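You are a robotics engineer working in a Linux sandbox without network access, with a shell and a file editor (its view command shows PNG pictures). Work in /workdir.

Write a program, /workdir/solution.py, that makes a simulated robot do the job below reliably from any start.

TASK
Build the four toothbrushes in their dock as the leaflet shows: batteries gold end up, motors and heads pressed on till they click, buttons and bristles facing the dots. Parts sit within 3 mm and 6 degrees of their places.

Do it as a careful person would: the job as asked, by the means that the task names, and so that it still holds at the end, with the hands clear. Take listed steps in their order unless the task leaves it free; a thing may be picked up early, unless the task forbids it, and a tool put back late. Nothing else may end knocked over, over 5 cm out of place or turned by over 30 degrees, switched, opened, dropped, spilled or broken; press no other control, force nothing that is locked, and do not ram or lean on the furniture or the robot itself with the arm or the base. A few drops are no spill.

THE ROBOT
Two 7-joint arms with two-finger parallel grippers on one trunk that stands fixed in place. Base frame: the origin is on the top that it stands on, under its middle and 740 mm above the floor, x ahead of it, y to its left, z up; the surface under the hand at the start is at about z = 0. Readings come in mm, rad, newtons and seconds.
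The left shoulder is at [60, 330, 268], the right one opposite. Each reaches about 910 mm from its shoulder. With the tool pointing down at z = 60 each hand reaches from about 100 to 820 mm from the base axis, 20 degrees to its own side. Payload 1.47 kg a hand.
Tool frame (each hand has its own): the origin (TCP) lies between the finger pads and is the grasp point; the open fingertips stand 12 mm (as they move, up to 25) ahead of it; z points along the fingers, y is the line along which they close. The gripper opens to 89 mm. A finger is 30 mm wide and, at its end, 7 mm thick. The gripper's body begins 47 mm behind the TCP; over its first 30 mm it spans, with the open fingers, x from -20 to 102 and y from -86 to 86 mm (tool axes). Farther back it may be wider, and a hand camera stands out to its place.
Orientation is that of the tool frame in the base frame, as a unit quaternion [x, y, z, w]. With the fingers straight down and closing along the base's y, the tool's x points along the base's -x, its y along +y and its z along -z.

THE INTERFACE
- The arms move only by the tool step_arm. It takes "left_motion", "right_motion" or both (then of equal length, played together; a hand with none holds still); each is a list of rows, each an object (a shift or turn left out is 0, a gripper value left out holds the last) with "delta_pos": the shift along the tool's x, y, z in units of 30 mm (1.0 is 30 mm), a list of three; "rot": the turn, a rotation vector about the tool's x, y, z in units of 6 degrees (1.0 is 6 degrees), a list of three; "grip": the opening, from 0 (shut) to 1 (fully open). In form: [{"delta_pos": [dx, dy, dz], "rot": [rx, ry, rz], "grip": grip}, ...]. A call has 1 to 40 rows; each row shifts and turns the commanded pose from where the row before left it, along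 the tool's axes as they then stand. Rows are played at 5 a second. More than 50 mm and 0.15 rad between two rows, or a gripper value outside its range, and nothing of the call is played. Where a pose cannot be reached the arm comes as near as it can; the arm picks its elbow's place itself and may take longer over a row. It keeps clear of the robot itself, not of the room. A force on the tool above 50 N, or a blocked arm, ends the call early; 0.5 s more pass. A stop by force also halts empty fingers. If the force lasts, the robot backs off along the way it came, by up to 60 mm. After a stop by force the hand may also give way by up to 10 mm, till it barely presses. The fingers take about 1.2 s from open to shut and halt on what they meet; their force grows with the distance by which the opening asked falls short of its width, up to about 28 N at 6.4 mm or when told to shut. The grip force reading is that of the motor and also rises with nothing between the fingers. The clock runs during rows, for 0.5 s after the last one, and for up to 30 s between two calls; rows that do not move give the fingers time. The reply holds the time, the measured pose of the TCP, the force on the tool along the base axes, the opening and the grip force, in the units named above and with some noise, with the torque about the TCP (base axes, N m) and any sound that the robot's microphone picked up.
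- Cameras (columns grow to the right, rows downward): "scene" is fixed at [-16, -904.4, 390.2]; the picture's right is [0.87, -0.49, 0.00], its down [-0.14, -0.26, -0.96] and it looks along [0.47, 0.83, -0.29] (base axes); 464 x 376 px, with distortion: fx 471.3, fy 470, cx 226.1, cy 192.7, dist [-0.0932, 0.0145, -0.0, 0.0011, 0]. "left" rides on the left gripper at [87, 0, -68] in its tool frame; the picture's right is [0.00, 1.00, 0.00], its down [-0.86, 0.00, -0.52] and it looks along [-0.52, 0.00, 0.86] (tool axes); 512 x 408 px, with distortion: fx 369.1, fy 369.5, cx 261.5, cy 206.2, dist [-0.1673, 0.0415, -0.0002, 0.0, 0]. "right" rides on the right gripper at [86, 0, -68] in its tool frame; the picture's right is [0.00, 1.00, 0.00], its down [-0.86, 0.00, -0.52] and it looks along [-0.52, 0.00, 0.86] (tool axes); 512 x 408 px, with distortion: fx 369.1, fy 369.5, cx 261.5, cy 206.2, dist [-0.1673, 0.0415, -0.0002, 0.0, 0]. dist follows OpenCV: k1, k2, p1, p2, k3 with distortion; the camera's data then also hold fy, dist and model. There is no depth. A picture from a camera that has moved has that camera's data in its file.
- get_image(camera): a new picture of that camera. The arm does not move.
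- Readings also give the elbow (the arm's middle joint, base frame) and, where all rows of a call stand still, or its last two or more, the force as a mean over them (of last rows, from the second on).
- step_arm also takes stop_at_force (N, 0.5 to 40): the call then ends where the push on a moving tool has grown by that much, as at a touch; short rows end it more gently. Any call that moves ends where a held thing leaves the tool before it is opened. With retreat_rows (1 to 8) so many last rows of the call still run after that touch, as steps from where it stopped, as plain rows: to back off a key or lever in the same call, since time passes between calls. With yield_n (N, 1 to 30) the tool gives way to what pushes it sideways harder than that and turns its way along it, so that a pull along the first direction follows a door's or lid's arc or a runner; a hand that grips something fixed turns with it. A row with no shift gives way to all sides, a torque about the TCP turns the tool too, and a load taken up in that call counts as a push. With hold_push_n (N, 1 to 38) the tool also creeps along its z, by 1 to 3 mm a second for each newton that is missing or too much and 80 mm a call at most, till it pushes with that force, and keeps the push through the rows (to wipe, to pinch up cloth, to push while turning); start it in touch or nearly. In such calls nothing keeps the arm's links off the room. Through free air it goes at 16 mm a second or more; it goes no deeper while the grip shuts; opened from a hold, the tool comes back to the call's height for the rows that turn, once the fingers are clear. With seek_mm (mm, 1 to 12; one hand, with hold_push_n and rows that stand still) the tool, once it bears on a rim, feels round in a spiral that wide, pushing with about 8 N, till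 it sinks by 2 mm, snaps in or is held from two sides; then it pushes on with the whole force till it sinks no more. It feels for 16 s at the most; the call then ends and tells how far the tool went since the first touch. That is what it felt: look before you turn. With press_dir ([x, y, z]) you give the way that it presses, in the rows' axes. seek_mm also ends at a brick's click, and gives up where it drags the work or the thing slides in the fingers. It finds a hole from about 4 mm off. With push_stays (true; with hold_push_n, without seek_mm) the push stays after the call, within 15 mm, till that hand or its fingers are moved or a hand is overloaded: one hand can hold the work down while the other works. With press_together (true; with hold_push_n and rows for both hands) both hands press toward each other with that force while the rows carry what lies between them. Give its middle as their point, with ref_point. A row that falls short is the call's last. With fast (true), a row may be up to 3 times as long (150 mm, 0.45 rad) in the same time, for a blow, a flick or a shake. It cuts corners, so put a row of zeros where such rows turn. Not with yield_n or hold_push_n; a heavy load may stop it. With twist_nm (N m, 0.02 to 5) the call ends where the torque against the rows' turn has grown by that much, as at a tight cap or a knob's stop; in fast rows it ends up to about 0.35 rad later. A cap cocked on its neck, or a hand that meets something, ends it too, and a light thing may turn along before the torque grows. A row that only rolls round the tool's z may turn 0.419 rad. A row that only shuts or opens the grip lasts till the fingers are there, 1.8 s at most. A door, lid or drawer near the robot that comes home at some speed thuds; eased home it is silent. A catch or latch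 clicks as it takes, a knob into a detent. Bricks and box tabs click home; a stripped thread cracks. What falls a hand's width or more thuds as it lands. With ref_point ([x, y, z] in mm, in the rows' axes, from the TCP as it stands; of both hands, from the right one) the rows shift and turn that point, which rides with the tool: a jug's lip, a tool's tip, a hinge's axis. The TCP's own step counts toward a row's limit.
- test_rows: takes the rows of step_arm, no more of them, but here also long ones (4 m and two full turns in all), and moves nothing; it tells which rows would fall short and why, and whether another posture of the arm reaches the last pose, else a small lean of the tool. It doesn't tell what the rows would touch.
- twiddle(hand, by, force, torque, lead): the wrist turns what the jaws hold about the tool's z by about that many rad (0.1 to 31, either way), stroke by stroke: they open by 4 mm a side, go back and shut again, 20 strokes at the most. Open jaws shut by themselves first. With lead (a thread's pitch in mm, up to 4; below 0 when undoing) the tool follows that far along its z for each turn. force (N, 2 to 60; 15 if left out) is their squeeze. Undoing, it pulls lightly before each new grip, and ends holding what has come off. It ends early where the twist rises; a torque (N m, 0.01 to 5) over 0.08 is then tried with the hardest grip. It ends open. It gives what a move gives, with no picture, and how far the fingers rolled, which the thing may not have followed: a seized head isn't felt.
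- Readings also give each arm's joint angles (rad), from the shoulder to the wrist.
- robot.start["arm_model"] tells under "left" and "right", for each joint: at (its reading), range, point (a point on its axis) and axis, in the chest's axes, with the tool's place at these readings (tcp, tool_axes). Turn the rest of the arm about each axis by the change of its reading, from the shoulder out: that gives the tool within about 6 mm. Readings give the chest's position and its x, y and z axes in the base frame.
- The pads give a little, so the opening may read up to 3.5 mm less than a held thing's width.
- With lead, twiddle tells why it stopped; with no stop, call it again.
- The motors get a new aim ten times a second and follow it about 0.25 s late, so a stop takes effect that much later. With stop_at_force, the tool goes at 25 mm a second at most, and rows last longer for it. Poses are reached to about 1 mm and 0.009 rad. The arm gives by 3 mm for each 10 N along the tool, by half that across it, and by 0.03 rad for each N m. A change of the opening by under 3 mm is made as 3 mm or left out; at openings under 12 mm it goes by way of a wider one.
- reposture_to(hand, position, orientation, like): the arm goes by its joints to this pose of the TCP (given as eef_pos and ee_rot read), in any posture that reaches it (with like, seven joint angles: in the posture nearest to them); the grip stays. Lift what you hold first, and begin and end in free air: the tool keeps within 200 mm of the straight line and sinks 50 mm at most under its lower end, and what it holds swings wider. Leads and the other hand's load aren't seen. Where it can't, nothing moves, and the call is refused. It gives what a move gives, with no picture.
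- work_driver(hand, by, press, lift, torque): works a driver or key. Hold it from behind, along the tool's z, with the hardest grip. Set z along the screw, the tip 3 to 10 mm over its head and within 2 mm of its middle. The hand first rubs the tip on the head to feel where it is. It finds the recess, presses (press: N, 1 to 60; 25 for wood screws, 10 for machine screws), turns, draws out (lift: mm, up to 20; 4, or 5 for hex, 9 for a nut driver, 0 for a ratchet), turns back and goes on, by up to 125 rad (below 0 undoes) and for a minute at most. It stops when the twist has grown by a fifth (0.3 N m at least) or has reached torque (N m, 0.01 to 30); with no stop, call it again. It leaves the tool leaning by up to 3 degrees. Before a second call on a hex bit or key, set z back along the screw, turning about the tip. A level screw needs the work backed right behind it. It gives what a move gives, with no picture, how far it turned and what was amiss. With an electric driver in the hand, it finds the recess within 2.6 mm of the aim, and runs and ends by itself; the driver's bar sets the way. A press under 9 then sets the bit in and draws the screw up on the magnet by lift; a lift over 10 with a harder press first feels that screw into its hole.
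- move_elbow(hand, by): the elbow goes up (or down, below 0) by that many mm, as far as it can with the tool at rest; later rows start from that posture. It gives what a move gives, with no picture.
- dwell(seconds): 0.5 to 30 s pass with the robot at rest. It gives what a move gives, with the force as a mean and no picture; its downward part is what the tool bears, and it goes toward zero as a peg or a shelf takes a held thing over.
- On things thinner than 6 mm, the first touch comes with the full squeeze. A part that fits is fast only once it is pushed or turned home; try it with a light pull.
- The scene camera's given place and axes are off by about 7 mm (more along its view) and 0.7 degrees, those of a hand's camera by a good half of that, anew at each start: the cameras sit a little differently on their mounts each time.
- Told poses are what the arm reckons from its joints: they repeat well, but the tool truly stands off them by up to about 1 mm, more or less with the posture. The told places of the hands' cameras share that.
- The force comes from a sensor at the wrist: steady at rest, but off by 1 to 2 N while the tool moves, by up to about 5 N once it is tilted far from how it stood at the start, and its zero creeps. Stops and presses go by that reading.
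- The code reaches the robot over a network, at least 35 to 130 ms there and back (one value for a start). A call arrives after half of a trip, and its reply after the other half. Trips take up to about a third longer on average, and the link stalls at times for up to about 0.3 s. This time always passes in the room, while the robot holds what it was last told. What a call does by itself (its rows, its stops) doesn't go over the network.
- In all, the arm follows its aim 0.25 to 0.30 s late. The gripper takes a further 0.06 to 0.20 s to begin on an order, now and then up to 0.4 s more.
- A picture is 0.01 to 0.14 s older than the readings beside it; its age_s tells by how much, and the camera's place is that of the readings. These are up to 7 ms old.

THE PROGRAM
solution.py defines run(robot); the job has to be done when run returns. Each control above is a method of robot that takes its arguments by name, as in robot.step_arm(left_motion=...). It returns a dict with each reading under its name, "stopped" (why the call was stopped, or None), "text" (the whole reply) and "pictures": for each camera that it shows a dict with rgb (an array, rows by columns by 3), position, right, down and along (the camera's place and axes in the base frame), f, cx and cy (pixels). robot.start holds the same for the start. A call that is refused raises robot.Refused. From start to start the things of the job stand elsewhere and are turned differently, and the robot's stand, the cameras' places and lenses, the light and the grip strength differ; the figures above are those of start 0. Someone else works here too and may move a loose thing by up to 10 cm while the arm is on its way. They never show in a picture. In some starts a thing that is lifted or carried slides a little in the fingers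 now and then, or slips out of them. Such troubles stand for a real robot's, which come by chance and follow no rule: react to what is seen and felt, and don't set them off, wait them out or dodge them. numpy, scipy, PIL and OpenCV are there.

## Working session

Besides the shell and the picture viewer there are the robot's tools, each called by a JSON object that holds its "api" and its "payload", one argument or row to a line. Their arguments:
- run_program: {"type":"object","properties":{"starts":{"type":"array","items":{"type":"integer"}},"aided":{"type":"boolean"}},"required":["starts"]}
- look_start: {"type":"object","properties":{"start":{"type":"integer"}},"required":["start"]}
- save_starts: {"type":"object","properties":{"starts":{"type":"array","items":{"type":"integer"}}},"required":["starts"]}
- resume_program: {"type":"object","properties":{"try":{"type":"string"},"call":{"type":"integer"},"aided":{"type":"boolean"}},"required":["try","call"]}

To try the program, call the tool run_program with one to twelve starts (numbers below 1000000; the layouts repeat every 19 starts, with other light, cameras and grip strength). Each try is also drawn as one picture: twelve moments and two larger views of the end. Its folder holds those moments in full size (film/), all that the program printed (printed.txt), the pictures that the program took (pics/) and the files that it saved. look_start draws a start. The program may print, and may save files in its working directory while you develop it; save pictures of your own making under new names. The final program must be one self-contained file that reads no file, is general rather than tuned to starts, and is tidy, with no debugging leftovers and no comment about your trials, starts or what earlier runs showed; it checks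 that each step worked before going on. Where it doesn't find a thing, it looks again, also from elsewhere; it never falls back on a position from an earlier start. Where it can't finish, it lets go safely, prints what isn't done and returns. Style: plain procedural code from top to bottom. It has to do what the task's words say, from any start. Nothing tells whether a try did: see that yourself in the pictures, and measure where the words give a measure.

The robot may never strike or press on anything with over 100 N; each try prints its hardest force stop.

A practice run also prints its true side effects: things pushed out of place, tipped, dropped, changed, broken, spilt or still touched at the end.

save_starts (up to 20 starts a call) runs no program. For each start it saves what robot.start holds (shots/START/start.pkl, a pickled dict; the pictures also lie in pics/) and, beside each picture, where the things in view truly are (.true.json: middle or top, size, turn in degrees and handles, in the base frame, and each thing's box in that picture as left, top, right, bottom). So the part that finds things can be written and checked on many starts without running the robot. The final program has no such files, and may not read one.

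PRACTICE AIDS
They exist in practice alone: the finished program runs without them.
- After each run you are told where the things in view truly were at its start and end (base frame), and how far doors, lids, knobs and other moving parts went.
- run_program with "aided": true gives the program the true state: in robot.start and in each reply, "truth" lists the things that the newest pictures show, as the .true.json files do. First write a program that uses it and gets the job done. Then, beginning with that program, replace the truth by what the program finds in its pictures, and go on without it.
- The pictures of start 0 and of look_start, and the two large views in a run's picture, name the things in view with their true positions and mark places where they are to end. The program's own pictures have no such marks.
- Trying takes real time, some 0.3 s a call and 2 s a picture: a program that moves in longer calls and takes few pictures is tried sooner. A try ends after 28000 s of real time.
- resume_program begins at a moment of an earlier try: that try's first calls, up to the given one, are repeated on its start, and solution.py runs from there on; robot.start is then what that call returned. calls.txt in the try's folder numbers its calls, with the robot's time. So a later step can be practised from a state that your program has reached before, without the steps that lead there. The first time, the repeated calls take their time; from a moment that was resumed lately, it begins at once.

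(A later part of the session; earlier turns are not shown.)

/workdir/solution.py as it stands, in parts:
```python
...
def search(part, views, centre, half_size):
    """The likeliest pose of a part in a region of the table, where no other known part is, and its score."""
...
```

```bash
cd /workdir && cat src/70_steps.py src/90_run.py
```

```text
# ---------------------------------------------------------------- handling the parts

def close_on(hand, width):
    """Shuts the fingers and tells whether they hold something that wide."""
    call('step_arm', **{hand + '_motion': [{'grip': 0}]})
    return -3.5 < opening_of(hand) - width < 2.5


def let_go(part, state):
    """Opens the fingers a little, notes where the part is left, and lifts the hand clear of it."""
    (p, R), (foot, turned) = pose(part['hand']), part['grasp']['in_hand']
    part.update(p=p + R @ foot, R=R @ turned, state=state)
    S['held'] = None
    set_opening(part['hand'], part['grasp']['width'] + 10)
    move(part['hand'], p + 45 * UP, mm=10)


def pick(part, aims=(True, False)):
    """Takes a loose part, and tells whether the grip is fit for putting it in its place."""
    for hand, grasp, direct in ways_to_take(part, aims):
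        set_opening(hand, grasp['opening'])
        if reach(hand, grasp['p'], grasp['R'], grasp['back']):
            break
    else:
        part['hemmed_in'] = True
        raise Trouble(f'there is no way to grip the {name(part)}')

    views = [picture(hand)]
    before = dict(part)
    refine(part, views, 1)
    if shows(part, views) < min(FAINT, 0.5 * part['score']) - 0.04 * part['setbacks']:
        raise Trouble(f'the {name(part)} is not where it was')
    axis = 2 if abs(part['R'][2, 2]) < 0.9 else 0
    swivel = about_z(wrap(heading(part['R'][:, axis]) - heading(before['R'][:, axis])) * (axis == 2 or part['kind'] == 'head'))
    p, R = middle(part) + swivel @ (grasp['p'] - middle(before)), swivel @ grasp['R']
    p[2] = grasp['p'][2]

    settle(hand, p + grasp['back'] / 2, R)
    move(hand, p, R, 3, stop_at_force=5)
    if (pose(hand)[0] - p) @ unit(grasp['back']) > 2.5 or not close_on(hand, grasp['width']):
        set_opening(hand, grasp['opening'])
        move(hand, p + grasp['back'])
        raise Trouble(f'the fingers missed the {name(part)}')

    foot, turned = grasp['in_hand']
    if part['kind'] == 'head':
        front = turned[:, 0] @ np.array([[0, 1, 0], np.cross([0, 1, 0], turned[:, 2])]).T
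        turned = turned @ about_z(np.round(heading(front) / 90) * 90 - heading(front)).T
    grasp.update(p=p, R=R, in_hand=(foot + (p - pose(hand)[0])[2] * R[2], turned))
    part.update(state='held', grasp=grasp, hand=hand, carried=False, hemmed_in=False)
    S['held'] = part
    move(hand, p + grasp['back'], mm=12)
    check_hold()
    return direct


def set_down(part):
    """Sets the held part down in the open, from where it can be taken with a better grip, or else where it was."""
    hand, grasp = part['hand'], part['grasp']
    part['regrips'].append(grasp['in_hand'][1][:, 2])
    look_at_held(part)
    poses = list(itertools.islice(rest_poses(hand, part, grasp, obstacles(hand)), 16))
    for p, R in itertools.chain((rest for rest in poses if suits_next_grip(part, *rest)), poses, [(grasp['p'], grasp['R'])]):
        if reach(hand, p, R, HOVER * UP):
            break
    else:
        p, R = pose(hand)[0] * [1, 1, 0], pose(hand)[1]
    move(hand, p - UP, R, 3, stop_at_force=4)
    check_hold()
    let_go(part, 'loose')


def shift_out(part):
    """Drags or pushes a part that the fingers cannot get round toward the open."""
    first = nearer_hand(middle(part))
    for hand in (first, OTHER[first]):
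        park(OTHER[hand])
        for way in ways_to_shift(hand, part):
            set_opening(hand, 0)
            if reach(hand, way['p'], way['R'], way['back']):
                settle(hand, way['p'], way['R'])
                if move(hand, way['p'] - (5 + way['feel']) * UP, way['R'], 1, stop_at_force=3) and way['feel']:
                    lift(hand, -1.2)
                move(hand, pose(hand)[0] + way['shift'], mm=4, stop_at_force=10)
                lift(hand, 10)
                move(hand, pose(hand)[0] + way['back'])
                return


def make_room(part):
    """Takes the nearest loose neighbour of a part elsewhere or, if there is none, shifts the part itself."""
    near = [other for other in others(part) if other['state'] == 'loose' and not other.get('moved_aside')]
    other = min(near, key=lambda other: np.linalg.norm(middle(other) - middle(part)), default=None)
    if other and np.linalg.norm(middle(other) - middle(part)) < 80:
        other['moved_aside'] = True
        inspect(other)
        pick(other, (False,))
        set_down(other)
    else:
        shift_out(part)


def carry_to_place(part):
    """Brings the held part over its place, and gives a picture from there."""
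    hand, place, grasp = part['hand'], PLACES[part['kind']], part['grasp']
    poses = itertools.islice(dock_poses(hand, part, grasp, obstacles(hand, place_of(part, place.rim))), 6)
    if not any(reach(hand, p, R, (place.top + 36 - lowest_height(part, grasp)) * UP) for p, R in poses):
        raise Trouble(f'the {name(part)} cannot be brought to its place')
    part['carried'] = True
    return look_at_held(part)


def look_at_held(part):
    view = picture(part['hand'])
    check_hold()
    fit_held(part, view)
    return view


def line_up(part, view, height):
    """Brings the held part's lower end upright to this height over its target, and gives that target."""
    target, _ = fit_target(part, view)
    foot, turned = part['grasp']['seen']
    R = Rotation.align_vectors([UP], [part['R'][:, 2]])[0].as_matrix() @ view['tool'][1]
    if part['kind'] == 'head':
        R = about_z(heading(-S['dock'][1][:, 0]) - heading(R @ turned[:, 0])) @ R
    settle(part['hand'], target + height * UP - R @ foot, R)
    return target


def insert(part):
    """Carries the held part to its place and lowers it in, feeling round for the opening if it meets the rim."""
    hand, place, grasp = part['hand'], PLACES[part['kind']], part['grasp']
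    view = carry_to_place(part)
    if not (fit_dock([view]) and part['kind'] == 'handle' or fit_target(part, view)[1]):
        check_dock(OTHER[hand])
        below = part_below(part)
        if below and not is_seated(below):
            below.update(state='lost', clicked=False, done=False)
            raise Trouble(f'the {name(below)} is no longer in its place')
        view = carry_to_place(part)
    line_up(part, view, place.top + 12)
    target = line_up(part, look_at_held(part), place.rim + 3)

    # The camera tells least about the direction in which it looks, so the opening is sought mostly along that.
    R = pose(hand)[1]
    spots = grid(np.arange(-5, 5.1, 0.25), np.arange(-3, 3.1, 0.25), [0]).reshape(-1, 3)
    chance = (1 + ((spots / [1.8, 1, 1]) ** 2).sum(1)) ** -2.5
    spots = spots @ about_z(heading(R[:, 0])).T + target - R @ grasp['seen'][0] * [1, 1, 0]
    near = np.exp(-(cdist(spots, spots) / 0.7) ** 4)

    def depth():
        return place.rim - (pose(hand)[0] + R @ grasp['in_hand'][0])[2]

    for attempt in range(28):
        move(hand, pose(hand)[0] - (place.rim - depth() - lowest_height(part, grasp) + 0.5) * UP, mm=1.5, stop_at_force=4)
        check_hold()
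        if depth() < 4.5 and (attempt % 5 == 0 or depth() < -2):
            look_at_held(part)
        if depth() >= 4.5:
            return
        p = pose(hand)[0] * [1, 1, 0]
        chance *= 1 - 0.85 * near[np.linalg.norm(spots - p, axis=1).argmin()]
        lift(hand, max(depth(), 0) + 2.5)
        move(hand, pose(hand)[0] + spots[(near @ chance).argmax()] - p, stop_at_force=4)
    lift(hand, place.top + 25 - place.rim)
    raise Trouble(f'the {name(part)} would not go in')


def press_home(part):
    """Presses the gripped part down, harder each time, till it clicks."""
    for force in (18, 24, 30):
        if not part['clicked']:
            call('step_arm', **{part['hand'] + '_motion': [{'delta_pos': [0, 0, 0]}] * 6}, hold_push_n=force)


def is_seated(part):
    """Looks whether a part sits in its place, from a second side if the first leaves a doubt."""
    spot = place_of(part, PLACES[part['kind']].top)
    for bearing in (180, 0):
        for view in look_round(part['hand'], spot, (bearing,), 200, 45 if bearing else 25):
            fit_dock([view])
            if fit_seated(part, view):
                if part['kind'] == 'handle' and bore_shows(part, [view]) < 0:
                    turn_over(part)
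                return True
    return False


def bring(part):
    """Brings a part from wherever it lies into its place."""
    if part['hemmed_in'] and part['setbacks'] > 2 and part['state'] == 'loose':
        make_room(part)
    for _ in range(4):
        inspect(part)
        if pick(part):
            break
        set_down(part)
    else:
        raise Trouble(f'the {name(part)} could not be set down for a better grip')
    insert(part)
    if part['kind'] == 'head':
        press_home(part)
    let_go(part, 'docked')
    if not is_seated(part):
        part['state'] = 'lost'
        raise Trouble(f'the {name(part)} does not sit in its place')
    if tilt_of(part) > 90:
        part['state'] = 'loose'
        pick(part, (False,))
        raise Trouble(f'the {name(part)} was put in upside down')


# ---------------------------------------------------------------- turning and pressing in the dock

def reach_round(part, height):
    """Lowers the open fingers to this height on a part in the dock, with the camera before it; gives the tool's pose."""
    p, R = part['p'] + (height + fingertip(GRIPS[part['kind']].width)) * UP, S['dock'][1] @ DOWN
    for hand in (part['hand'], OTHER[part['hand']]):
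        set_opening(hand, GRIPS[part['kind']].width + 10)
        if reach(hand, p, R, HOVER * UP):
            part['hand'] = hand
            settle(hand, p + 20 * UP, R)
            settle(hand, p, R)
            return p, R
    raise Trouble(f'the {name(part)} cannot be reached in the dock')


def turn_hand(hand, degrees):
    """Turns the upright tool on the spot."""
    rows = int(abs(degrees) / 15) + 1
    call('step_arm', **{hand + '_motion': [{'rot': [0, 0, float(-degrees / rows / 6)]}] * rows})


def off_the_dot(bearing):
    return wrap(heading(-S['dock'][1][:, 0]) - bearing)


def click_motor(motor):
    """Turns the motor on its handle till the button faces the dot, and presses it home."""
    p, R = reach_round(motor, 30)
    hand = motor['hand']
    for attempt in range(12):
        bearing = button_bearing(motor, picture(hand))
        error = 100 * SIDE[hand] if bearing is None else off_the_dot(bearing)
        motor['done'] = motor['clicked'] and abs(error) < 2 + attempt / 6
        if motor['done']:
            break
        if error * SIDE[hand] < -15:
            turn_hand(hand, -error)
        if not close_on(hand, 25):
            break
        turn_hand(hand, error)
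        if abs(error) < 15:
            press_home(motor)
        set_opening(hand, 35)
        settle(hand, p, R)
    set_opening(hand, 35)
    lift(hand, HOVER)


def click_head(head, degrees=0):
    """Grips a head on its motor, presses it home and turns it, with the whole brush, by so much."""
    reach_round(head, 48)
    hand = head['hand']
    turn_hand(hand, -degrees)
    if close_on(hand, GRIPS['head'].width):
        press_home(head)
        turn_hand(hand, degrees)
    set_opening(hand, GRIPS['head'].width + 10)
    lift(hand, HOVER)


def face_the_dot(head):
    """Checks that a brush's bristles and button face the dot, turns it if they don't, and tells whether they do."""
    motor = part_below(part_below(head))
    for _ in range(3):
        front = look_round(head['hand'], place_of(head, 165), (180,), 200, 45)
        refine(head, look_round(head['hand'], place_of(head, 180), (180,), 170, 15))
        bearings = [heading(head['R'][:, 0])] + [button_bearing(motor, view) for view in front]
        errors = np.array([off_the_dot(bearing) for bearing in bearings if bearing is not None])
        if np.abs(errors).max() < 4.5 or abs(errors.mean()) < 2:
            break
        click_head(head, errors.mean())
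    return np.abs(errors).max() < 6


def install(part):
    """Does what is left to do for one part."""
    S['at_work'] = part
    if part['state'] != 'docked':
        bring(part)
    if part['kind'] == 'motor':
        click_motor(part)
    elif part['kind'] == 'head':
        if not part['clicked']:
            click_head(part)
        part['done'] = part['clicked'] and face_the_dot(part)
    else:
        part['done'] = True
    if not part['done']:
        if not is_seated(part):
            part['state'] = 'lost'
        raise Trouble(f'the {name(part)} is not yet clicked on facing its dot')


def recover(part):
    """After a setback: empties the hand, and finds out where a part that was lost has gone."""
    if S['held']:
        set_down(S['held'])
    if part['state'] == 'lost' and part.get('carried') and is_seated(part):
        part['state'] = 'docked'
    if any(other['state'] == 'lost' for other in S['parts']):
        survey()


# ---------------------------------------------------------------- the job

def attempt(step, *arguments):
    """Runs a step; if it fails, prints why. Tells whether it worked."""
    try:
        step(*arguments)
        return True
    except (Trouble, S['robot'].Refused, ValueError, cv2.error) as trouble:  # the last two: a fit had nothing to go by
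        print(f'Setback: {trouble}')
        return False


def next_part():
    """The part that is due by the leaflet's order; one that keeps giving trouble waits for the others of its kind."""
    ready = [part for part in S['parts'] if not part['done'] and part['setbacks'] < 8
             and (part['kind'] == 'handle' or part_below(part)['state'] == 'docked')]
    return min(ready, key=lambda part: (list(SHAPES).index(part['kind']), part['setbacks'] // 3), default=None)


def run(robot):
    S.update(robot=robot, last=robot.start, model=robot.start['arm_model'], chest=np.array(robot.start['chest position']),
             mount={hand: np.zeros(6) for hand in SIDE}, white={}, parts=[], cloths=[], decoys=[], held=None, at_work={})
    # Till they are found, the hands keep clear of these as if they stood in the middle of the work space.
    S.update(dock=(np.array([310., 0, DOCK_TOP]), np.eye(3)), board=(np.array([340., 0, BOARD_TOP]), np.eye(3)),
             leaflet=(np.array([490., 0, 0]), np.eye(3)))
    if not any(attempt(get_bearings) for _ in range(3)):
        print('Not done: none of the toothbrushes is built.')
        return

    while part := next_part():
        if not attempt(install, part):
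            part['setbacks'] += 1
            any(attempt(recover, part) for _ in range(3))

    for hand in SIDE:
        attempt(park, hand)
    left = [f"{name(part)} of brush {part['hole'] + 1}" for part in S['parts'] if not part['done']]
    print('Not done: ' + ', '.join(left) if left else 'All four toothbrushes are built.')
```

```bash
cd /workdir && cat src/*.py > solution.py && python3 -m py_compile solution.py && python3 - <<'E'
import ast,re
s=open('solution.py').read()
t=ast.parse(s)
names=[n.name for n in t.body if isinstance(n,(ast.FunctionDef,ast.ClassDef))]
for n in t.body:
    if isinstance(n,ast.Assign):
        for x in ast.walk(n.targets[0]):
            if isinstance(x,ast.Name): names.append(x.id)
for n in set(names):
    if len(re.findall(r'\b'+n+r'\b',s))<2: print('unused',n)
print(len(s.splitlines()), max(len(l) for l in s.splitlines()))
print([l for l in s.splitlines() if re.search(r'print\(|open\(|truth|_JOBS|start \d|trial|earlier',l)])
E
python3 -m pyflakes solution.py 2>&1 | head; cp solution.py final_051.py; cp -r src src_051; md5sum solution.py; python3 -c "print([(n,n%19) for n in range(231,270)])"
```

```text
1878 134
['        trial = x[:, None] + steps * spread[:, None] * 0.75 ** k', '        scores = score(trial.reshape(-1, x.shape[1])).reshape(len(x), brood)', '        x = trial[rows, scores.argmax(1)]', '        trials = x[:, None] + slides[:, None] * np.repeat(np.linspace(-0.4, 0.4, 17), 2)[:, None]', '        trials[:, ::2, 5] = np.where(x[:, 5:] == 0, BOARD_TOP, 0)', '        trials = np.concatenate([trials + [0, 0, 0, 0, roll, 0] for roll in rolls], 1)', '        scores = score(trials.reshape(-1, 6), soft).reshape(len(x), -1)', '        x, scores = trials[np.arange(len(x)), scores.argmax(1)], scores.max(1)', "        print(f'Setback: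 {trouble}')", "        print('Not done: none of the toothbrushes is built.')", "    print('Not done: ' + ', '.join(left) if left else 'All four toothbrushes are built.')"]
python3.13: No module named pyflakes
19fa4fdb207cae72ad7f0c1dc6cb13e0  solution.py
[(231, 3), (232, 4), (233, 5), (234, 6), (235, 7), (236, 8), (237, 9), (238, 10), (239, 11), (240, 12), (241, 13), (242, 14), (243, 15), (244, 16), (245, 17), (246, 18), (247, 0), (248, 1), (249, 2), (250, 3), (251, 4), (252, 5), (253, 6), (254, 7), (255, 8), (256, 9), (257, 10), (258, 11), (259, 12), (260, 13), (261, 14), (262, 15), (263, 16), (264, 17), (265, 18), (266, 0), (267, 1), (268, 2), (269, 3)]
```

```bash
cd /workdir && cat src/20_pictures.py
```

```text
# ---------------------------------------------------------------- pictures

def fingertip(opening):
    """How far the fingertips stand ahead of the TCP."""
    return 55 * np.sqrt(1 - ((opening - 17.9) / 110) ** 2) - 30


def colours(view):
    return cv2.GaussianBlur(view['rgb'].astype(np.float32) / 255, (0, 0), 0.6)


def make_view(picture, hand, tool, opening):
    view = {'hand': hand, 'tool': tool, 'opening': opening, 'paints': {}, 'dist': np.array(picture['dist'], float),
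            'lens': (picture['f'], picture['fy'], picture['cx'], picture['cy']),
            'told_p': np.array(picture['position'], float),
            'told_R': Rotation.from_matrix(np.stack([picture[k] for k in ('right', 'down', 'along')], 1)).as_matrix(),
            'rgb': picture['rgb']}
    view['lab'] = cv2.cvtColor(colours(view), cv2.COLOR_RGB2Lab)
    return mount(view, S['mount'][hand])


def mount(view, correction):
    """Puts the camera where it truly sits: a shift (mm) and a turn (0.01 rad) in its own axes."""
    view['p'] = view['told_p'] + view['told_R'] @ correction[:3]
    view['R'] = view['told_R'] @ Rotation.from_rotvec(correction[3:] / 100).as_matrix()
    return view


def project(view, X):
    P = (X - view['p']) @ view['R']
    depth = np.maximum(P[..., 2], 1e-3)
    x, y = np.clip(P[..., 0] / depth, -1.5, 1.5), np.clip(P[..., 1] / depth, -1.5, 1.5)
    k1, k2, p1, p2 = view['dist'][:4]
    fx, fy, cx, cy = view['lens']
    r2 = x * x + y * y
    gain = 1 + r2 * (k1 + k2 * r2)
    return np.stack([fx * (x * gain + 2 * p1 * x * y + p2 * (r2 + 2 * x * x)) + cx,
                     fy * (y * gain + p1 * (r2 + 2 * y * y) + 2 * p2 * x * y) + cy], -1)


def on_level(view, pixels, z):
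    """Where the rays through these pixels meet a level plane."""
    fx, fy, cx, cy = view['lens']
    lens = np.array([[fx, 0, cx], [0, fy, cy], [0, 0, 1]])
    xy = cv2.undistortPointsIter(pixels[:, None], lens, view['dist'], None, None, (cv2.TERM_CRITERIA_COUNT, 20, 0))
    rays = np.c_[xy[:, 0], np.ones(len(xy))] @ view['R'].T
    return view['p'] + rays * ((z - view['p'][2]) / rays[:, 2:])


def sample(image, pixels):
    """The image at these pixels, zero outside it."""
    flat = pixels.reshape(-1, pixels.shape[-2], 2).astype(np.float32)
    return cv2.remap(image, flat, None, cv2.INTER_LINEAR).reshape(pixels.shape[:-1] + image.shape[2:])


def unlike(view, paint):
    """How far each pixel's colour is from that paint: 0 within its ranges, about 100 for quite another colour."""
    if paint not in view['paints']:
        hue, saturation, value = cv2.split(cv2.cvtColor(colours(view) / S['white'][view['hand']], cv2.COLOR_RGB2HSV))
        hues, saturations, values = PAINTS[paint]
        angle = np.radians(np.maximum(np.abs(wrap(hue - sum(hues) / 2)) - (hues[1] - hues[0]) / 2, 0))
        along, across = saturation * np.cos(angle), saturation * np.sin(angle)
        square = (along - np.clip(along, *saturations)) ** 2 + (1.5 * across) ** 2 + (value - np.clip(value, *values)) ** 2
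        view['paints'][paint] = cv2.convertScaleAbs(200 * np.sqrt(square))
    return view['paints'][paint]


def paint_map(view, paint):
    """How much each pixel looks like that paint, from 0 to 1."""
    return np.clip(1 - unlike(view, paint).astype(np.float32) / {'black': 120, 'wood': 24}.get(paint, 40), 0, 1)


def blank(image, view, X, rim):
    """Blanks the convex outline of these points, and a rim of so many pixels."""
    if ((X - view['p']) @ view['R'][:, 2]).min() > 5:
        hull = cv2.convexHull(project(view, X).round().astype(np.int32))
        cv2.fillConvexPoly(image, hull, 0)
        if rim:
            cv2.polylines(image, [hull], True, 0, 2 * rim)


def band_points(part, band):
    ends = np.array([[[*band.shift, band.low]], [[*band.shift, band.high]]])
    return (ends + band.radius * circle(16)).reshape(-1, 3) @ part['R'].T + part['p']


def open_to_view(view, known=(), fingers=True):
    """1 where a picture shows neither the fingers nor one of the known parts, else 0."""
    image = np.ones(view['rgb'].shape[:2], np.float32)
    p, R = view['tool']
    half, tip = view['opening'] / 2, fingertip(view['opening'])
    for side in (-1, 1) if fingers else ():
        for box in (((-15, 15), (half, half + 7), (tip, tip - 42)), ((-9, 9), (half, half + 13), (tip - 10, tip - 42)),
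                    ((-15, 15), (half, half + 20), (tip - 38, -50))):
            blank(image, view, (grid(*box).reshape(-1, 3) * [1, side, 1]) @ R.T + p, 4)
    for part in known:
        for band in SHAPES[part['kind']]:
            blank(image, view, band_points(part, band), 1)
    return image


def from_above(views, images, masks, X):
    """Mean of the views' images at a grid of points; places that few views show count for less."""
    total, count = 0, 0.5
    for view, image, mask in zip(views, images, masks):
        pixels = project(view, X)
        total, count = total + sample(image * mask, pixels), count + sample(mask, pixels)
    return total / count


def find_edges(view, X, across, reach):
    """The strongest edge near each point, sought along 'across': its pixel, the search direction, its strength."""
    pixels = project(view, X)
    normal = unit(project(view, X + 0.1 * across) - pixels)
    steps = np.arange(-reach - 1.5, reach + 1.51, 0.5)
    line = pixels[:, None] + steps[:, None] * normal[:, None]
    profile = sum(sample(view['lab'], line + k * (normal[:, None, ::-1] * [1, -1])) for k in (-1, 0, 1)) / 3
    slope = np.linalg.norm(profile[:, 4:] - profile[:, :-4], axis=2)
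    before, here, after, steps = slope[:, :-2], slope[:, 1:-1], slope[:, 2:], steps[3:-3]
    peak = (here >= before) & (here >= after)
    best = (np.arange(len(X)), np.argmax(peak * here * np.exp(-0.7 * (steps / reach) ** 2), 1))
    bend = np.maximum(2 * here[best] - before[best] - after[best], 1e-6)
    offset = steps[best[1]] + 0.25 * np.clip((after[best] - before[best]) / bend, -1, 1)
    height, width = view['lab'].shape[:2]
    inside = ((line > 1) & (line < [width - 2, height - 2])).all((1, 2))
    return pixels + offset[:, None] * normal, normal, here[best] * peak.any(1) * inside


# ---------------------------------------------------------------- the dock and the cameras

def match_dock(view, centre, span, yaws, heights, mm):
    """Best match of the dock's top in one picture: its score and the dock's pose."""
    template = np.zeros((104, 270), np.float32)
    template[10:94, 10:260] = 1
    for hole in HOLES:
        cv2.circle(template, (int(hole[1]) + 135, 60), 13, 0, -1)
        cv2.circle(template, (int(hole[1]) + 135, 26), 8, 0.6, -1)
    template = cv2.resize(template, None, fx=1 / mm, fy=1 / mm, interpolation=cv2.INTER_AREA)
    plan = grid(np.arange(-60 - span, 44 + span, mm), np.arange(-135 - span, 135 + span, mm), [0])[:, :, 0]
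    plan[..., :2] += (mm - 1) / 2
    light = np.ascontiguousarray(view['lab'][..., 0])
    best = (-1, None)
    for R, dz in itertools.product(about_z(yaws), heights):
        pixels = project(view, plan @ R.T + centre + dz * UP).astype(np.float32)
        flat = cv2.remap(light, pixels, None, cv2.INTER_LINEAR, borderMode=cv2.BORDER_REPLICATE)
        _, score, _, (column, row) = cv2.minMaxLoc(cv2.matchTemplate(flat, template, cv2.TM_CCOEFF_NORMED))
        if score > best[0]:
            best = (score, (centre + R @ [row * mm - span, column * mm - span, dz], R))
    return best


def dock_marks(view, dock, mask):
    """The holes and dots that a picture shows whole: their places on the dock and their pixels."""
    ring = circle(32)
    design = np.c_[ring[:, :2], np.ones(len(ring))]
    marks, pixels = [], []
    for mark, nominal in [(hole, 13.3) for hole in HOLES] + [(dot, 8.0) for dot in DOTS]:
        centre, radius = dock[0] + dock[1] @ mark, nominal
        for reach in (6, 3, 2):
            edge, _, strength = find_edges(view, centre + radius * ring, ring, reach)
            radial = ((on_level(view, edge, centre[2]) - centre) * ring).sum(1) - radius
            usable = weight = (strength > 4) * (sample(mask, edge) > 0.9) * 1.0
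            for scale in (2, 1, 0.5, 0.3):
                x = np.linalg.lstsq(design * weight[:, None], radial * weight, rcond=None)[0]
                weight = usable / np.sqrt(1 + ((radial - design @ x) / scale) ** 4)
            centre, radius = centre + [x[0], x[1], 0], radius + x[2]
        if (weight > 0.7).mean() > 0.8 and abs(radius - nominal) < 1.5:
            marks.append(mark)
            pixels.append(project(view, centre))
    return np.array(marks), np.array(pixels)


def calibrate(hand, views):
    """Finds how this hand's camera sits on its mount, and the dock's pose, from pictures of the dock; tells if it could."""
    centre, R = S['dock']
    seen = []
    for view in views:
        score, dock = match_dock(view, centre, 36, heading(R[:, 0]) + np.arange(-3, 4, 3), range(-16, 17, 4), 1)
        marks, pixels = dock_marks(view, dock, open_to_view(view))
        if score > 0.6 and len(marks) >= 3:
            seen.append((view, marks, pixels))
    if len(seen) < 4:
        return False

    def misfit(x):
        errors = [project(mount(view, x[:6]), marks @ about_z(x[9]).T + x[6:9]) - pixels for view, marks, pixels in seen]
        return np.concatenate([e.ravel() for e in errors] + [0.01 * x[:6]])

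    x = least_squares(misfit, np.r_[np.zeros(6), centre, heading(R[:, 0])], loss='soft_l1', f_scale=0.5).x
    S['mount'][hand] = x[:6]
    S['dock'] = (np.array([x[6], x[7], DOCK_TOP]), about_z(x[9]))
    for view in views:
        mount(view, x[:6])
    return True


def balance(hand, views):
    """Takes the camera's exposure and colour cast from the grey mat."""
    mat = grid(np.linspace(-140, 140, 20), np.linspace(-400, 400, 40), [0]).reshape(-1, 3)
    mat = mat @ S['board'][1].T + S['board'][0]
    mat = mat[ground(mat) == BOARD_TOP]
    greys = [sample(colours(view), project(view, mat))[sample(open_to_view(view), project(view, mat)) > 0.99]
             for view in views]
    S['white'][hand] = (np.median(np.concatenate(greys), 0) / [0.51, 0.525, 0.55]).astype(np.float32)


def read_dots(views):
    """The colour of the dot beside each hole."""
    dots = (DOTS[:, None] + 4 * circle(8)) @ S['dock'][1].T + S['dock'][0]
    masks = [open_to_view(view) for view in views]
    votes = [from_above(views, [paint_map(view, colour) for view in views], masks, dots).mean(1) for colour in COLOURS]
    return [COLOURS[i] for i in linear_sum_assignment(-np.array(votes).T)[1]]
```

```bash
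cd /workdir && cat src/30_find.py
```

```text
# ---------------------------------------------------------------- finding things

def cylinder_outline(band, foot, R, eye, share):
    axis = R[:, None, :, 2]
    along = ((eye - foot) * axis).sum(2, keepdims=True)
    near = eye - foot - along * axis + 1e-6
    graze = np.arccos(np.minimum(band.radius / np.linalg.norm(near, axis=2, keepdims=True), 0.95))
    near = unit(near)
    beside = np.cross(axis, near)
    for side in (-1, 1):
        radial = np.cos(graze) * near + side * np.sin(graze) * beside
        yield foot + band.radius * radial + (band.low + share * (band.high - band.low)) * axis, axis * (band.high - band.low), radial
    for side, height, shows in zip((-1, 1), (band.low, band.high), band.ends):
        facing = side * (along - height) > 0
        angle = np.where(facing & shows, np.pi + (2 * share - 1) * (np.pi - graze), (2 * share - 1) * graze)
        radial = np.cos(angle) * near + np.sin(angle) * beside
        yield (foot + band.radius * radial + height * axis, np.cross(axis, radial) * np.pi * band.radius,
               np.where(facing & (not shows), -radial, radial) + side * axis)


def box_outline(band, foot, R, eye, share):
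    axes, half = R.transpose(2, 0, 1)[:, :, None], (*band.box, (band.high - band.low) / 2)
    centre = foot + axes[2] * (band.low + band.high) / 2
    for i, j, k in ((0, 1, 2), (1, 2, 0), (2, 0, 1)):
        for one, two in itertools.product((-axes[j], axes[j]), (-axes[k], axes[k])):
            edge = centre + half[j] * one + half[k] * two
            on_outline = ((eye - edge) * one).sum(2, keepdims=True) * ((eye - edge) * two).sum(2, keepdims=True) < 0
            yield edge + (1.6 * share[::2] - 0.7) * half[i] * axes[i], 3 * half[i] * axes[i] * on_outline, one + two


def outline(band, p, R, eye, count=6):
    """Points round a band as seen from the eye, for many poses: places, outward directions, lengths in view."""
    foot, share = (p + R[:, :, :2] @ band.shift)[:, None], (np.arange(count)[:, None] + 0.5) / count
    pieces = [np.broadcast_arrays(*piece) for piece in (box_outline if band.box else cylinder_outline)(band, foot, R, eye, share)]
    points, tangents, outward = (np.concatenate(column, 1) for column in zip(*pieces))
    normal = np.cross(tangents, unit(points - eye))
    sign = np.sign((normal * outward).sum(2, keepdims=True))
    return points, unit(normal) * sign, np.linalg.norm(normal, axis=2)


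def likeness(kind, colour, p, R, views, masks, soft=2.0):
    """How well the part's paints lie inside its outline and not outside, for many poses; 1 is perfect."""
    total, count = np.zeros(len(p)), np.full(len(p), 0.5)
    for view, mask in zip(views, masks):
        rows = np.flatnonzero(sample(view['lab'], project(view, p + R[:, :, 2] * BODY[kind] / 2)[:, None]).any((1, 2)))
        gain, seen, whole = 0, 0, 0
        for band in SHAPES[kind] if len(rows) else ():
            if band.paint:
                image = unlike(view, colour if band.paint == 'own' else band.paint)
                points, normal, length = outline(band, p[rows], R[rows], view['p'], 5)
                inner = project(view, points - normal * min(soft, 0.35 * band.radius, 2 if kind == 'ring' else soft))
                outer = project(view, points + normal * soft)
                facing = np.sign(band.shift[0]) * (unit(view['p'] - p[rows]) * R[rows, :, 0]).sum(1, keepdims=True)
                length = length * np.clip(1.2 + 2 * facing, 0, 1)  # a head's bristles and back hide each other
                length = length * (0.4 if band.paint == 'white' else 1)
                weight = length * sample(mask, inner)
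                inside, outside = sample(image, inner) / 200, 0.4 + (sample(image, outer) / 200 - 0.4) * sample(mask, outer)
                gain += (weight * (outside - inside) / (outside + 2 * inside + 0.08)).sum(1)
                seen, whole = seen + weight.sum(1), whole + length.sum(1)
        if len(rows):
            total[rows] += gain / whole
            count[rows] += seen / whole
    return total / count


def resting(kind, x):
    """Poses of a part at rest, from rows of: x and y of its middle, heading, tilt, roll and the ground's height."""
    R = about_z(x[:, 2]) @ about_y(x[:, 3]) @ about_z(x[:, 4])
    centre = x[:, :3] * [1, 1, 0]
    rise = np.abs(R[:, 2, 2])
    centre[:, 2] = x[:, 5] + rise * BODY[kind] / 2 + np.sqrt(1 - rise ** 2) * SHAPES[kind][0].radius
    propped = (kind == 'head') * (x[:, 3] == 90) * 3.8 * R[:, 2, 0]  # a head lies on its bristles or its back
    return centre - R[:, :, 2] * BODY[kind] / 2, about_z(x[:, 2]) @ about_y(x[:, 3] + propped) @ about_z(x[:, 4])


def plan_grid(centre, half_size, z, mm):
    return grid(np.arange(-half_size[0], half_size[0], mm) + centre[0],
                np.arange(-half_size[1], half_size[1], mm) + centre[1], [z])[:, :, 0]


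def may_hold_part(X):
    """False for points inside the robot, the leaflet or the towel."""
    ok = np.ones(X.shape[:-1], bool)
    for band in FLANGES + FOOT:
        ok &= np.linalg.norm(X[..., :2] - band.shift, axis=-1) > band.radius
    local = (X - S['leaflet'][0]) @ S['leaflet'][1]
    ok &= (local[..., 0] < LEAFLET_LEAN * local[..., 2]) | (np.abs(local[..., 1]) > LEAFLET_WIDTH / 2)
    for outline_xy in S['cloths']:
        cover = np.zeros((400, 800), np.float32)
        cv2.fillPoly(cover, [(outline_xy[:, ::-1] / 2.5 + [400, 50]).astype(np.int32)], 1)
        ok &= sample(cover, X[..., 1::-1] / 2.5 + [400, 50]) < 0.5
    return ok


def search(part, views, centre, half_size):
    """The likeliest pose of a part in a region of the table, where no other known part is, and its score."""
    kind, colour = part['kind'], part['colour']
    masks = [open_to_view(view, others(part)) for view in views]
    for view, mask in zip(views, masks):
        for dot in DOTS:
            blank(mask, view, (dot + 9 * circle(12)) @ S['dock'][1].T + S['dock'][0], 1)
    band = SHAPES[kind][-1 if kind == 'head' else 0]
    height, rolls = (band.low + band.high) / 2, (0, 90, 180, 270) if kind == 'head' else [0]
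    plan = plan_grid(centre, half_size, 0, 3)
    plan[..., 2] = ground(plan)

    def grounds_near(X):
        return ground(X[:, None] + (3 if kind == 'ring' else 8) * circle(4))

    def layer(band, z):
        images = [paint_map(view, colour if band.paint == 'own' else band.paint) for view in views]
        paint = from_above(views, images, masks, plan + z * UP)
        return cv2.GaussianBlur(paint, (0, 0), band.radius / 5) - cv2.GaussianBlur(paint, (0, 0), band.radius / 1.5)

    standing = layer(band, height) + (layer(SHAPES[kind][1], 44) if kind == 'battery' else 0)
    ways = [(band, standing, [0], 20), (band, layer(band, band.radius), [90], 14),
            (band, layer(band, 0.7 * (height + band.radius)), [30, 55], 5)]
    if kind in ('battery', 'motor'):
        ways.append((band, layer(band, BODY[kind] - height), [180], 8))
    if kind == 'head':
        ways += [(SHAPES[kind][0], ways[1][1], [55, 90], 8), (band, standing, [15], 2)]
    starts = []
    for band, paint, tilts, count in ways:
        peaks = np.argwhere((paint == cv2.dilate(paint, np.ones((5, 5)))) & (paint > 0.03) & may_hold_part(plan))
        peaks = plan[tuple(peaks[np.argsort(-paint[tuple(peaks.T)])[:count]].T)]
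        for tilt in tilts:
            yaws = range(0, 360, 20) if 0 < tilt < 180 or kind == 'head' else [0]
            for yaw, roll in itertools.product(yaws, rolls if tilt else [0]):
                offset = about_z(yaw) @ about_y(tilt) @ about_z(roll) @ [*band.shift, (band.low + band.high - BODY[kind]) / 2]
                for spot, levels in zip(peaks - offset, grounds_near(peaks - offset)):
                    starts += [[*spot[:2], yaw, tilt, roll, level] for level in set(levels)]
    if not starts:
        return {'score': 0}

    def score(x, soft):
        p, R = resting(kind, x)
        centres = p + R[:, :, 2] * BODY[kind] / 2
        possible = may_hold_part(centres[:, None])[:, 0] & (grounds_near(centres) == x[:, 5:]).any(1)
        for decoy in S['decoys']:
            possible &= np.linalg.norm(centres - decoy, axis=1) > 20
        at_step = np.ptp(ground(centres[:, None] + 0.5 * max(BODY[kind], 24) * circle(8)), axis=1) > 0
        doubt = np.where(x[:, 3] % 90 == 0, 0, np.where(at_step, 0.05, 0.25))
        doubt += (kind == 'head') * 0.2 * (np.abs(x[:, 3]) > 25)
        return likeness(kind, colour, p, R, views, masks, soft) * (1 - doubt) * possible

    x = np.array(starts)
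    scores = score(x, 4)
    way = np.where(x[:, 3] % 90 == 0, x[:, 3], 45)
    x = np.concatenate([x[way == w][np.argsort(-scores[way == w])[:6]] for w in np.unique(way)])
    for soft, step, keep in ((3.5, 1, 6), (2, 0.5, 3), (2, 0.2, 1)):
        spread = step * np.array([[5, 5, 12 * (kind == 'head' or tilt % 180 != 0), 10 * (tilt % 90 != 0), 0, 0]
                                  for tilt in x[:, 3]])
        x, scores = climb(lambda rows: score(rows, soft), x, spread, 5)
        x = x[np.argsort(-scores)[:keep]]
        slides = np.c_[about_z(x[:, 2])[:, :2, 0], np.zeros((len(x), 4))] * BODY[kind] * step
        trials = x[:, None] + slides[:, None] * np.repeat(np.linspace(-0.4, 0.4, 17), 2)[:, None]
        trials[:, ::2, 5] = np.where(x[:, 5:] == 0, BOARD_TOP, 0)
        trials = np.concatenate([trials + [0, 0, 0, 0, roll, 0] for roll in rolls], 1)
        scores = score(trials.reshape(-1, 6), soft).reshape(len(x), -1)
        x, scores = trials[np.arange(len(x)), scores.argmax(1)], scores.max(1)
    p, R = resting(kind, x)
    return {'p': p[0], 'R': R[0], 'score': scores[0]}


def fit_edges(bands, p, R, views, masks, axes, give, reaches=(6, 3, 2)):
    """Moves a pose till the bands' outlines lie on the pictures' edges.

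    'give' tells how far it may be off: mm along the columns of 'axes' and degrees about them, at the bands' middle.
    Gives the pose and the share of the outline that found its edge."""
    pivot = p + R[:, 2] * (bands[0].low + bands[-1].high) / 2
    give = np.array(give, float) * np.repeat([1, np.pi / 180], 3)
    x, agreed = np.zeros(6), 0

    def moved(x):
        spin = Rotation.from_rotvec(axes @ (x * give)[3:]).as_matrix()
        return pivot + spin @ (p - pivot) + axes @ (x * give)[:3], spin @ R

    for reach in reaches:
        p_now, R_now = moved(x)
        edges = []
        for view, mask in zip(views, masks):
            lines = [outline(band, p_now[None], R_now[None], view['p'], 16) for band in bands]
            points, normal, length = (np.concatenate([line[i][0] for line in lines]) for i in range(3))
            pixels, across, strength = find_edges(view, points, normal, reach)
            shown = np.sqrt(np.minimum(length / 30, 2)) * (sample(mask, project(view, points)) > 0.9)
            edges.append((view, (points - p_now) @ R_now, pixels, across, shown, np.clip(strength / 8 - 0.3, 0, 1)))
        shown, clear = (np.concatenate([edge[i] for edge in edges]) for i in (4, 5))

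        def errors(x):
            p_try, R_try = moved(x)
            return np.concatenate([((project(view, local @ R_try.T + p_try) - pixels) * across).sum(1)
                                   for view, local, pixels, across, _, _ in edges])

        for scale in reach * np.array([1, 0.5, 0.3, 0.25]):
            error = errors(x)
            slope = np.stack([errors(x + 0.01 * step) - error for step in np.eye(6)], 1) / 0.01
            weight = shown * clear / (1 + (error / scale) ** 2) / 1.5
            x += np.linalg.lstsq(np.r_[slope * weight[:, None], np.eye(6)], -np.r_[error * weight, x], rcond=None)[0]
        agreed = (shown ** 2 * clear * (np.abs(errors(x)) < 1)).sum() / max((shown ** 2).sum(), 1e-6)
    return *moved(x), agreed


def find_leaflet(views):
    """The middle of the leaflet's foot and the way it leans, from where it hides the wooden table."""
    masks = [open_to_view(view) for view in views]
    woods = [paint_map(view, 'wood') for view in views]
    half = LEAFLET_WIDTH / 2
    foot = grid([0], np.linspace(-half + 8, half - 8, 30), [0]).reshape(-1, 3)
    sides = np.array([[LEAFLET_LEAN * z, side * half, z] for side in (-1, 1) for z in range(4, 60, 6)])
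    outward = np.r_[np.tile([-1, 0, 0], (len(foot), 1)), np.sign(sides) * [0, 1, 0]]

    def score(x, soft):
        frames = about_z(x[:, 2]).transpose(0, 2, 1)
        outer, inner = ((np.r_[foot, sides] + k * soft * outward) @ frames + x[:, None] * [1, 1, 0] for k in (1, -1))
        return (from_above(views, woods, masks, outer) - from_above(views, woods, masks, inner)).mean(1)

    centre, R = S['board']
    x = grid(np.arange(165, 260, 6), np.arange(-120, 121, 12), np.arange(-12, 13, 3)).reshape(-1, 3)
    x = np.c_[((x * [1, 1, 0]) @ R.T + centre)[:, :2], x[:, 2] + heading(R[:, 0])]
    x = x[np.argsort(-score(x, 8))[:6]]
    x, scores = climb(lambda rows: score(rows, 3), x, np.tile([4, 10, 1.5], (len(x), 1)), 10, 40)
    best = x[scores.argmax()]
    return best * [1, 1, 0], about_z(best[2])


def find_cloths(views):
    """Outlines of the patches of a part's colour that are too large for a part."""
    X = plan_grid(S['board'][0], (420, 660), 15, 3)
    masks = [open_to_view(view) for view in views]
    cloths = []
    for colour in COLOURS:
        patch = (from_above(views, [paint_map(view, colour) for view in views], masks, X) > 0.35).astype(np.uint8)
        patch = cv2.morphologyEx(patch, cv2.MORPH_CLOSE, np.ones((2, 2)))
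        patch = cv2.morphologyEx(patch, cv2.MORPH_OPEN, cv2.getStructuringElement(cv2.MORPH_ELLIPSE, (19, 19)))
        for contour in cv2.findContours(patch, cv2.RETR_EXTERNAL, cv2.CHAIN_APPROX_SIMPLE)[0]:
            cloths.append(X[contour[:, 0, 1], contour[:, 0, 0], :2])
    return cloths


def find_parts(views, parts):
    """Finds these parts anywhere on the table, the clearest first, so that no two share a place."""
    for part in parts:
        part['state'] = 'lost'
    region = (S['board'][0], (400, 620))
    guesses = [search(part, views, *region) for part in parts]
    while max(guess['score'] for guess in guesses) > FAINT:
        best = int(np.argmax([guess['score'] for guess in guesses]))
        parts[best].update(guesses[best], state='loose')
        guesses[best] = {'score': 0}
        for i, guess in enumerate(guesses):
            if guess['score'] and np.linalg.norm(middle({**parts[i], **guess}) - middle(parts[best])) < 60:
                guesses[i] = search(parts[i], views, *region)


def refine(part, views, give=2):
    """Fits a loose part's pose to the edges in these pictures."""
    masks = [open_to_view(view, in_front(part)) for view in views]
    if abs(part['R'][2, 2]) > 0.9999:
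        gives = (give, give, 0.2, 0, 0, 2 * give ** 2 * (part['kind'] == 'head'))
    else:
        gives = (give, give, 0.7 * give, *[(4 if part['kind'] == 'ring' else 1.5) * give] * 3)
    part['p'], part['R'], _ = fit_edges(SHAPES[part['kind']], part['p'], part['R'], views, masks, np.eye(3), gives)


def shows(part, views):
    """How well these pictures show the part in its pose."""
    masks = [open_to_view(view, others(part)) for view in views]
    return likeness(part['kind'], part['colour'], part['p'][None], part['R'][None], views, masks)[0]


def turn_over(part):
    part['p'], part['R'] = part['p'] + part['R'][:, 2] * BODY[part['kind']], part['R'] @ np.diag([1, -1, -1])


def bore_shows(handle, views):
    """How clearly a bore shows in the handle's upper end: above 0 if it does, 0 if that end is hidden."""
    ends = handle['p'] + np.arange(76.5, 80, 0.5)[:, None, None] * handle['R'][:, 2]
    across = circle(16) @ handle['R'].T
    total, count = 0, 0.02
    for view in views:
        facing = unit(view['p'] - ends[0, 0]) @ handle['R'][:, 2]
        inner, outer = (project(view, ends + radius * across) for radius in (6, 9))
        if facing > 0.25 and sample(open_to_view(view, in_front(handle)), outer).min() > 0.9:
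            steps = np.log((sample(view['lab'][..., 0], outer) + 3) / (sample(view['lab'][..., 0], inner) + 3))
            total, count = total + facing ** 2 * (np.median(np.abs(steps), 1).min() - 0.07), count + facing ** 2
    return total / count


def on_edges(bands, p, R, view, mask):
    """How much of the bands' outline lies on edges of the picture that run the same way, for many poses."""
    dy, dx = np.gradient(cv2.GaussianBlur(view['lab'], (0, 0), 1.3), axis=(0, 1))
    slopes = np.stack([(dx * dx).sum(2), 2 * (dx * dy).sum(2), (dy * dy).sum(2)], 2)
    slopes /= cv2.GaussianBlur(slopes[..., 0] + slopes[..., 2], (0, 0), 3.3)[..., None] + 0.6
    lines = [outline(band, p, R, view['p'], 7) for band in bands]
    points, normal, length = (np.concatenate(column, 1) for column in zip(*lines))
    pixels = project(view, points)
    across = unit(project(view, points + 0.1 * normal) - pixels)
    strength = np.sqrt(np.maximum((sample(slopes, pixels) * across[..., [0, 0, 1]] * across[..., [0, 1, 1]]).sum(2), 0))
    weight = np.minimum(length, 25) * sample(mask, pixels)
    return (weight * strength).sum(1) / (weight.sum(1) + 20)


def painted(part, p, R, view, lowest=0):
    """How much of the part's side shows its own colour toward the camera, from this far up; for many poses."""
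    band = SHAPES[part['kind']][part['kind'] == 'battery']
    axis = R[:, None, :, 2]
    X = p[:, None] + axis * np.linspace(max(band.low, lowest), band.high, 14)[1:-1, None]
    facing = unit(np.cross(axis, np.cross(view['p'] - X, axis)))
    pixels = project(view, np.concatenate([X + band.radius * unit(facing + k * np.cross(axis, facing)) for k in (-0.5, 0, 0.5)], 1))
    return sample(paint_map(view, part['colour']), pixels).mean(1)


def fit_held(part, view):
    """Finds how the held part sits in the fingers, where it may have slid down and tipped since it was last seen."""
    (tool_p, tool_R), grasp = view['tool'], part['grasp']
    bands, mask = SHAPES[part['kind']] + BORES.get(part['kind'], []), open_to_view(view, fingers=False)

    def slid(x):
        tip = about_y(x[:, 3])
        return pads + tip @ (foot - pads) + x[:, :3], tip @ turned

    def score(x):
        feet, frames = slid(x)
        p, R = tool_p + feet @ tool_R.T, tool_R @ frames
        size = np.linalg.norm(x * [1, 0, 1, 0.6], axis=1)
        along_sight = (unit(x[:, :3] * [1, 0, 1]) @ unit(EYE - pads)) ** 8 * np.where(x[:, 3] * sag < 10, 1, 0.3)
        doubt = 0.006 * size + (0.08 + 0.3 * along_sight) * (size > 1.4) + np.where(x[:, 3] * sag > 0, 0.1, 0.2) * (x[:, 3] != 0)
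        return (on_edges(bands, p, R, view, mask) + 0.5 * likeness(part['kind'], part['colour'], p, R, [view], [mask], 1)
                + 0.4 * painted(part, p, R, view) - doubt)

    foot, turned = grasp['in_hand']
    spine = foot + np.arange(BODY[part['kind']])[:, None] * turned[:, 2]
    pads = spine[np.linalg.norm(spine - (fingertip(grasp['width']) - 10) * UP, axis=1).argmin()]
    lever = np.cross(spine.mean(0) - pads, grasp['down'])[1]
    sag = np.sign(lever) * (abs(lever) > 4)  # the way in which its weight tips it
    downs = unit(np.linspace(grasp['down'], -tool_R[2], 13) * [1, 0, 1])
    upright = np.abs(downs @ turned[:, 2]).min() > 0.97
    slides = np.unique((np.arange(0, 20, 0.5)[:, None, None] * downs).round().reshape(-1, 3), axis=0)
    tips = [0] if upright else [tip for tip in range(-33, 34, 3) if abs(tip) < 19 or tip * sag > 0 and abs(lever) > 9]
    starts = np.array([[*slide, tip] for slide in slides for tip in tips if np.linalg.norm(slide) >= abs(tip) // 8])
    x = np.array([rows[score(rows).argmax()] for rows in starts + np.arange(-1.6, 1.7, 0.8)[:, None, None] * [0, 1, 0, 0]])
    x = (np.r_[x, np.zeros((1, 4))] * [1, 0, 1, 1] + np.arange(-2, 2.1, 0.25)[:, None, None] * [0, 1, 0, 0]).reshape(-1, 4)
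    best = x[score(x).argmax()]
    if np.linalg.norm(best[[0, 2, 3]]) > 1.5:
        grasp['in_hand'] = tuple(one[0] for one in slid(best[None] * [1, 0.5, 1, 1]))
    foot, turned = grasp['in_hand']
    p, R, _ = fit_edges(bands, tool_p + tool_R @ foot, tool_R @ turned, [view], [mask],
                        tool_R, (0.15, 0.4, 0.1, 0.05, 0.1, 0), (5, 3, 2))
    part.update(p=p, R=R)
    grasp.update(seen=((p - tool_p) @ tool_R, tool_R.T @ R), down=-tool_R[2])


def fit_dock(views):
    """Fits the dock's pose to its dots and open holes, and tells how well they agree with the pictures."""
    filled = {part['hole'] for part in others() if part['state'] == 'docked'}
    marks = [Band(0, 0, 8, shift=dot[:2]) for dot in DOTS]
    marks += [Band(0, 0, 13.3, shift=HOLES[hole, :2]) for hole in range(4) if hole not in filled]
    masks = [open_to_view(view, others() + [S['held']] * bool(S['held'])) for view in views]
    p, R, agreed = fit_edges(marks, *S['dock'], views, masks, np.eye(3), (2, 2, 0, 0, 0, 1), (8, 4, 2))
    if agreed > 0.4:
        shift_dock(p, R)
    return agreed > 0.4


def shift_dock(p, R):
    spin = R @ S['dock'][1].T
    for part in others():
        if part['state'] == 'docked':
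            part['p'], part['R'] = p + spin @ (part['p'] - S['dock'][0]), spin @ part['R']
    S['dock'] = (p, R)


def place_of(part, z):
    """The point at this height over the part's hole."""
    return (S['dock'][0] + S['dock'][1] @ HOLES[part['hole']]) * [1, 1, 0] + z * UP


def part_below(part):
    """The part that this one goes on or in, or None for a handle."""
    stack = [other for other in S['parts'] if other['hole'] == part['hole']]
    return dict(zip(SHAPES, [None] + stack))[part['kind']]


def fit_target(part, view):
    """Where the thing stands that the held part is to go on or in, and whether the picture shows it there."""
    guess = place_of(part, 0) if part['kind'] == 'handle' else part_below(part)['p'] * [1, 1, 0]
    mask = open_to_view(view, [part] + in_front(part))
    sight = unit(view['p'] - place_of(part, PLACES[part['kind']].rim))
    p, _, agreed = fit_edges(PLACES[part['kind']].target, guess, np.eye(3), [view], [mask], about_z(heading(sight)),
                             (0.1 + sight[2] ** 2, 1.2, 0, 0, 0, 0))
    return (p, True) if agreed > 0.3 else (guess, False)


def fit_seated(part, view):
    """Fits a part to a picture of its place, and tells whether it sits there."""
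    place = PLACES[part['kind']]
    p, R = place_of(part, place.seat), S['dock'][1] @ about_z(180)
    hidden = max(place.shoulder - place.seat, 0)
    bands = [band._replace(low=max(band.low, hidden), ends=(False, band.ends[1]))
             for band in SHAPES[part['kind']] if band.high > hidden]
    mask = open_to_view(view, in_front(part))
    found, _, agreed = fit_edges(bands, p, R, [view], [mask], np.eye(3), (0.6, 0.6, 3, 0, 0, 0), (8, 4, 2))
    part.update(p=found * [1, 1, 0] + place.seat * UP, R=R)
    paint = painted(part, p[None], R[None], view, hidden)[0]
    if part['kind'] == 'battery':  # its side mirrors the handle, so its top tells the colour better
        paint = sample(paint_map(view, 'gold'), project(view, found + BODY['battery'] * UP + 5 * circle(12))).mean()
    return found[2] < place.seat + 3.5 and agreed > 0.33 and paint > (0.45 if part['kind'] in ('handle', 'motor') else 0.15)


def button_bearing(motor, view):
    """The heading of a standing motor's button, or None if the picture does not show it."""
    body = [Band(5, 37, 12.5, ends=NEITHER), Band(37, 43, 12.5, ends=NEITHER), Band(56, 74, 1.7)]
    p, _, _ = fit_edges(body, motor['p'], np.eye(3), [view], [open_to_view(view, fingers=False)], np.eye(3), (1, 1, 0.3, 0, 0, 0))
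    bearings = heading(view['p'] - p) + np.arange(-60, 60.1, 0.5)
    X = grid([14.2], np.linspace(-4.2, 4.2, 22), [BUTTON]).reshape(-1, 3) @ about_z(bearings).transpose(0, 2, 1) + p
    before_body = np.clip(12.3 - np.abs(np.cross(unit((X - view['p']) * [1, 1, 0]), X - p)[..., 2]), 0, 1)
    below, here, above = (sample(view['lab'], project(view, X + z * UP)) for z in (-10, 0, 10))
    contrast = np.minimum(np.linalg.norm(here - below, axis=2), np.linalg.norm(here - above, axis=2))
    score = (np.clip(contrast / 10 - 0.7, 0, 1) * before_body).sum(1) / (before_body.sum(1) + 3)
    if score.max() < 0.5:
        return None
    return np.average(bearings, weights=np.maximum(score - 0.6 * score.max(), 0))
```

```bash
cd /workdir && sed -i 's/\btrials\b/variants/g; s/\btrial\b/variants/g' src/10_head.py src/30_find.py && grep -n "variants" src/*.py && cat src/*.py > solution.py && python3 -m py_compile solution.py && cp solution.py final_051.py && rm -rf src_051 && cp -r src src_051 && md5sum solution.py
```

```text
src/10_head.py:181:        variants = x[:, None] + steps * spread[:, None] * 0.75 ** k
src/10_head.py:182:        scores = score(variants.reshape(-1, x.shape[1])).reshape(len(x), brood)
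src/10_head.py:183:        x = variants[rows, scores.argmax(1)]
src/30_find.py:156:        variants = x[:, None] + slides[:, None] * np.repeat(np.linspace(-0.4, 0.4, 17), 2)[:, None]
src/30_find.py:157:        variants[:, ::2, 5] = np.where(x[:, 5:] == 0, BOARD_TOP, 0)
src/30_find.py:158:        variants = np.concatenate([variants + [0, 0, 0, 0, roll, 0] for roll in rolls], 1)
src/30_find.py:159:        scores = score(variants.reshape(-1, 6), soft).reshape(len(x), -1)
src/30_find.py:160:        x, scores = variants[np.arange(len(x)), scores.argmax(1)], scores.max(1)
6b50ed59ed338ba535cc72c446e96fa5  solution.py
```

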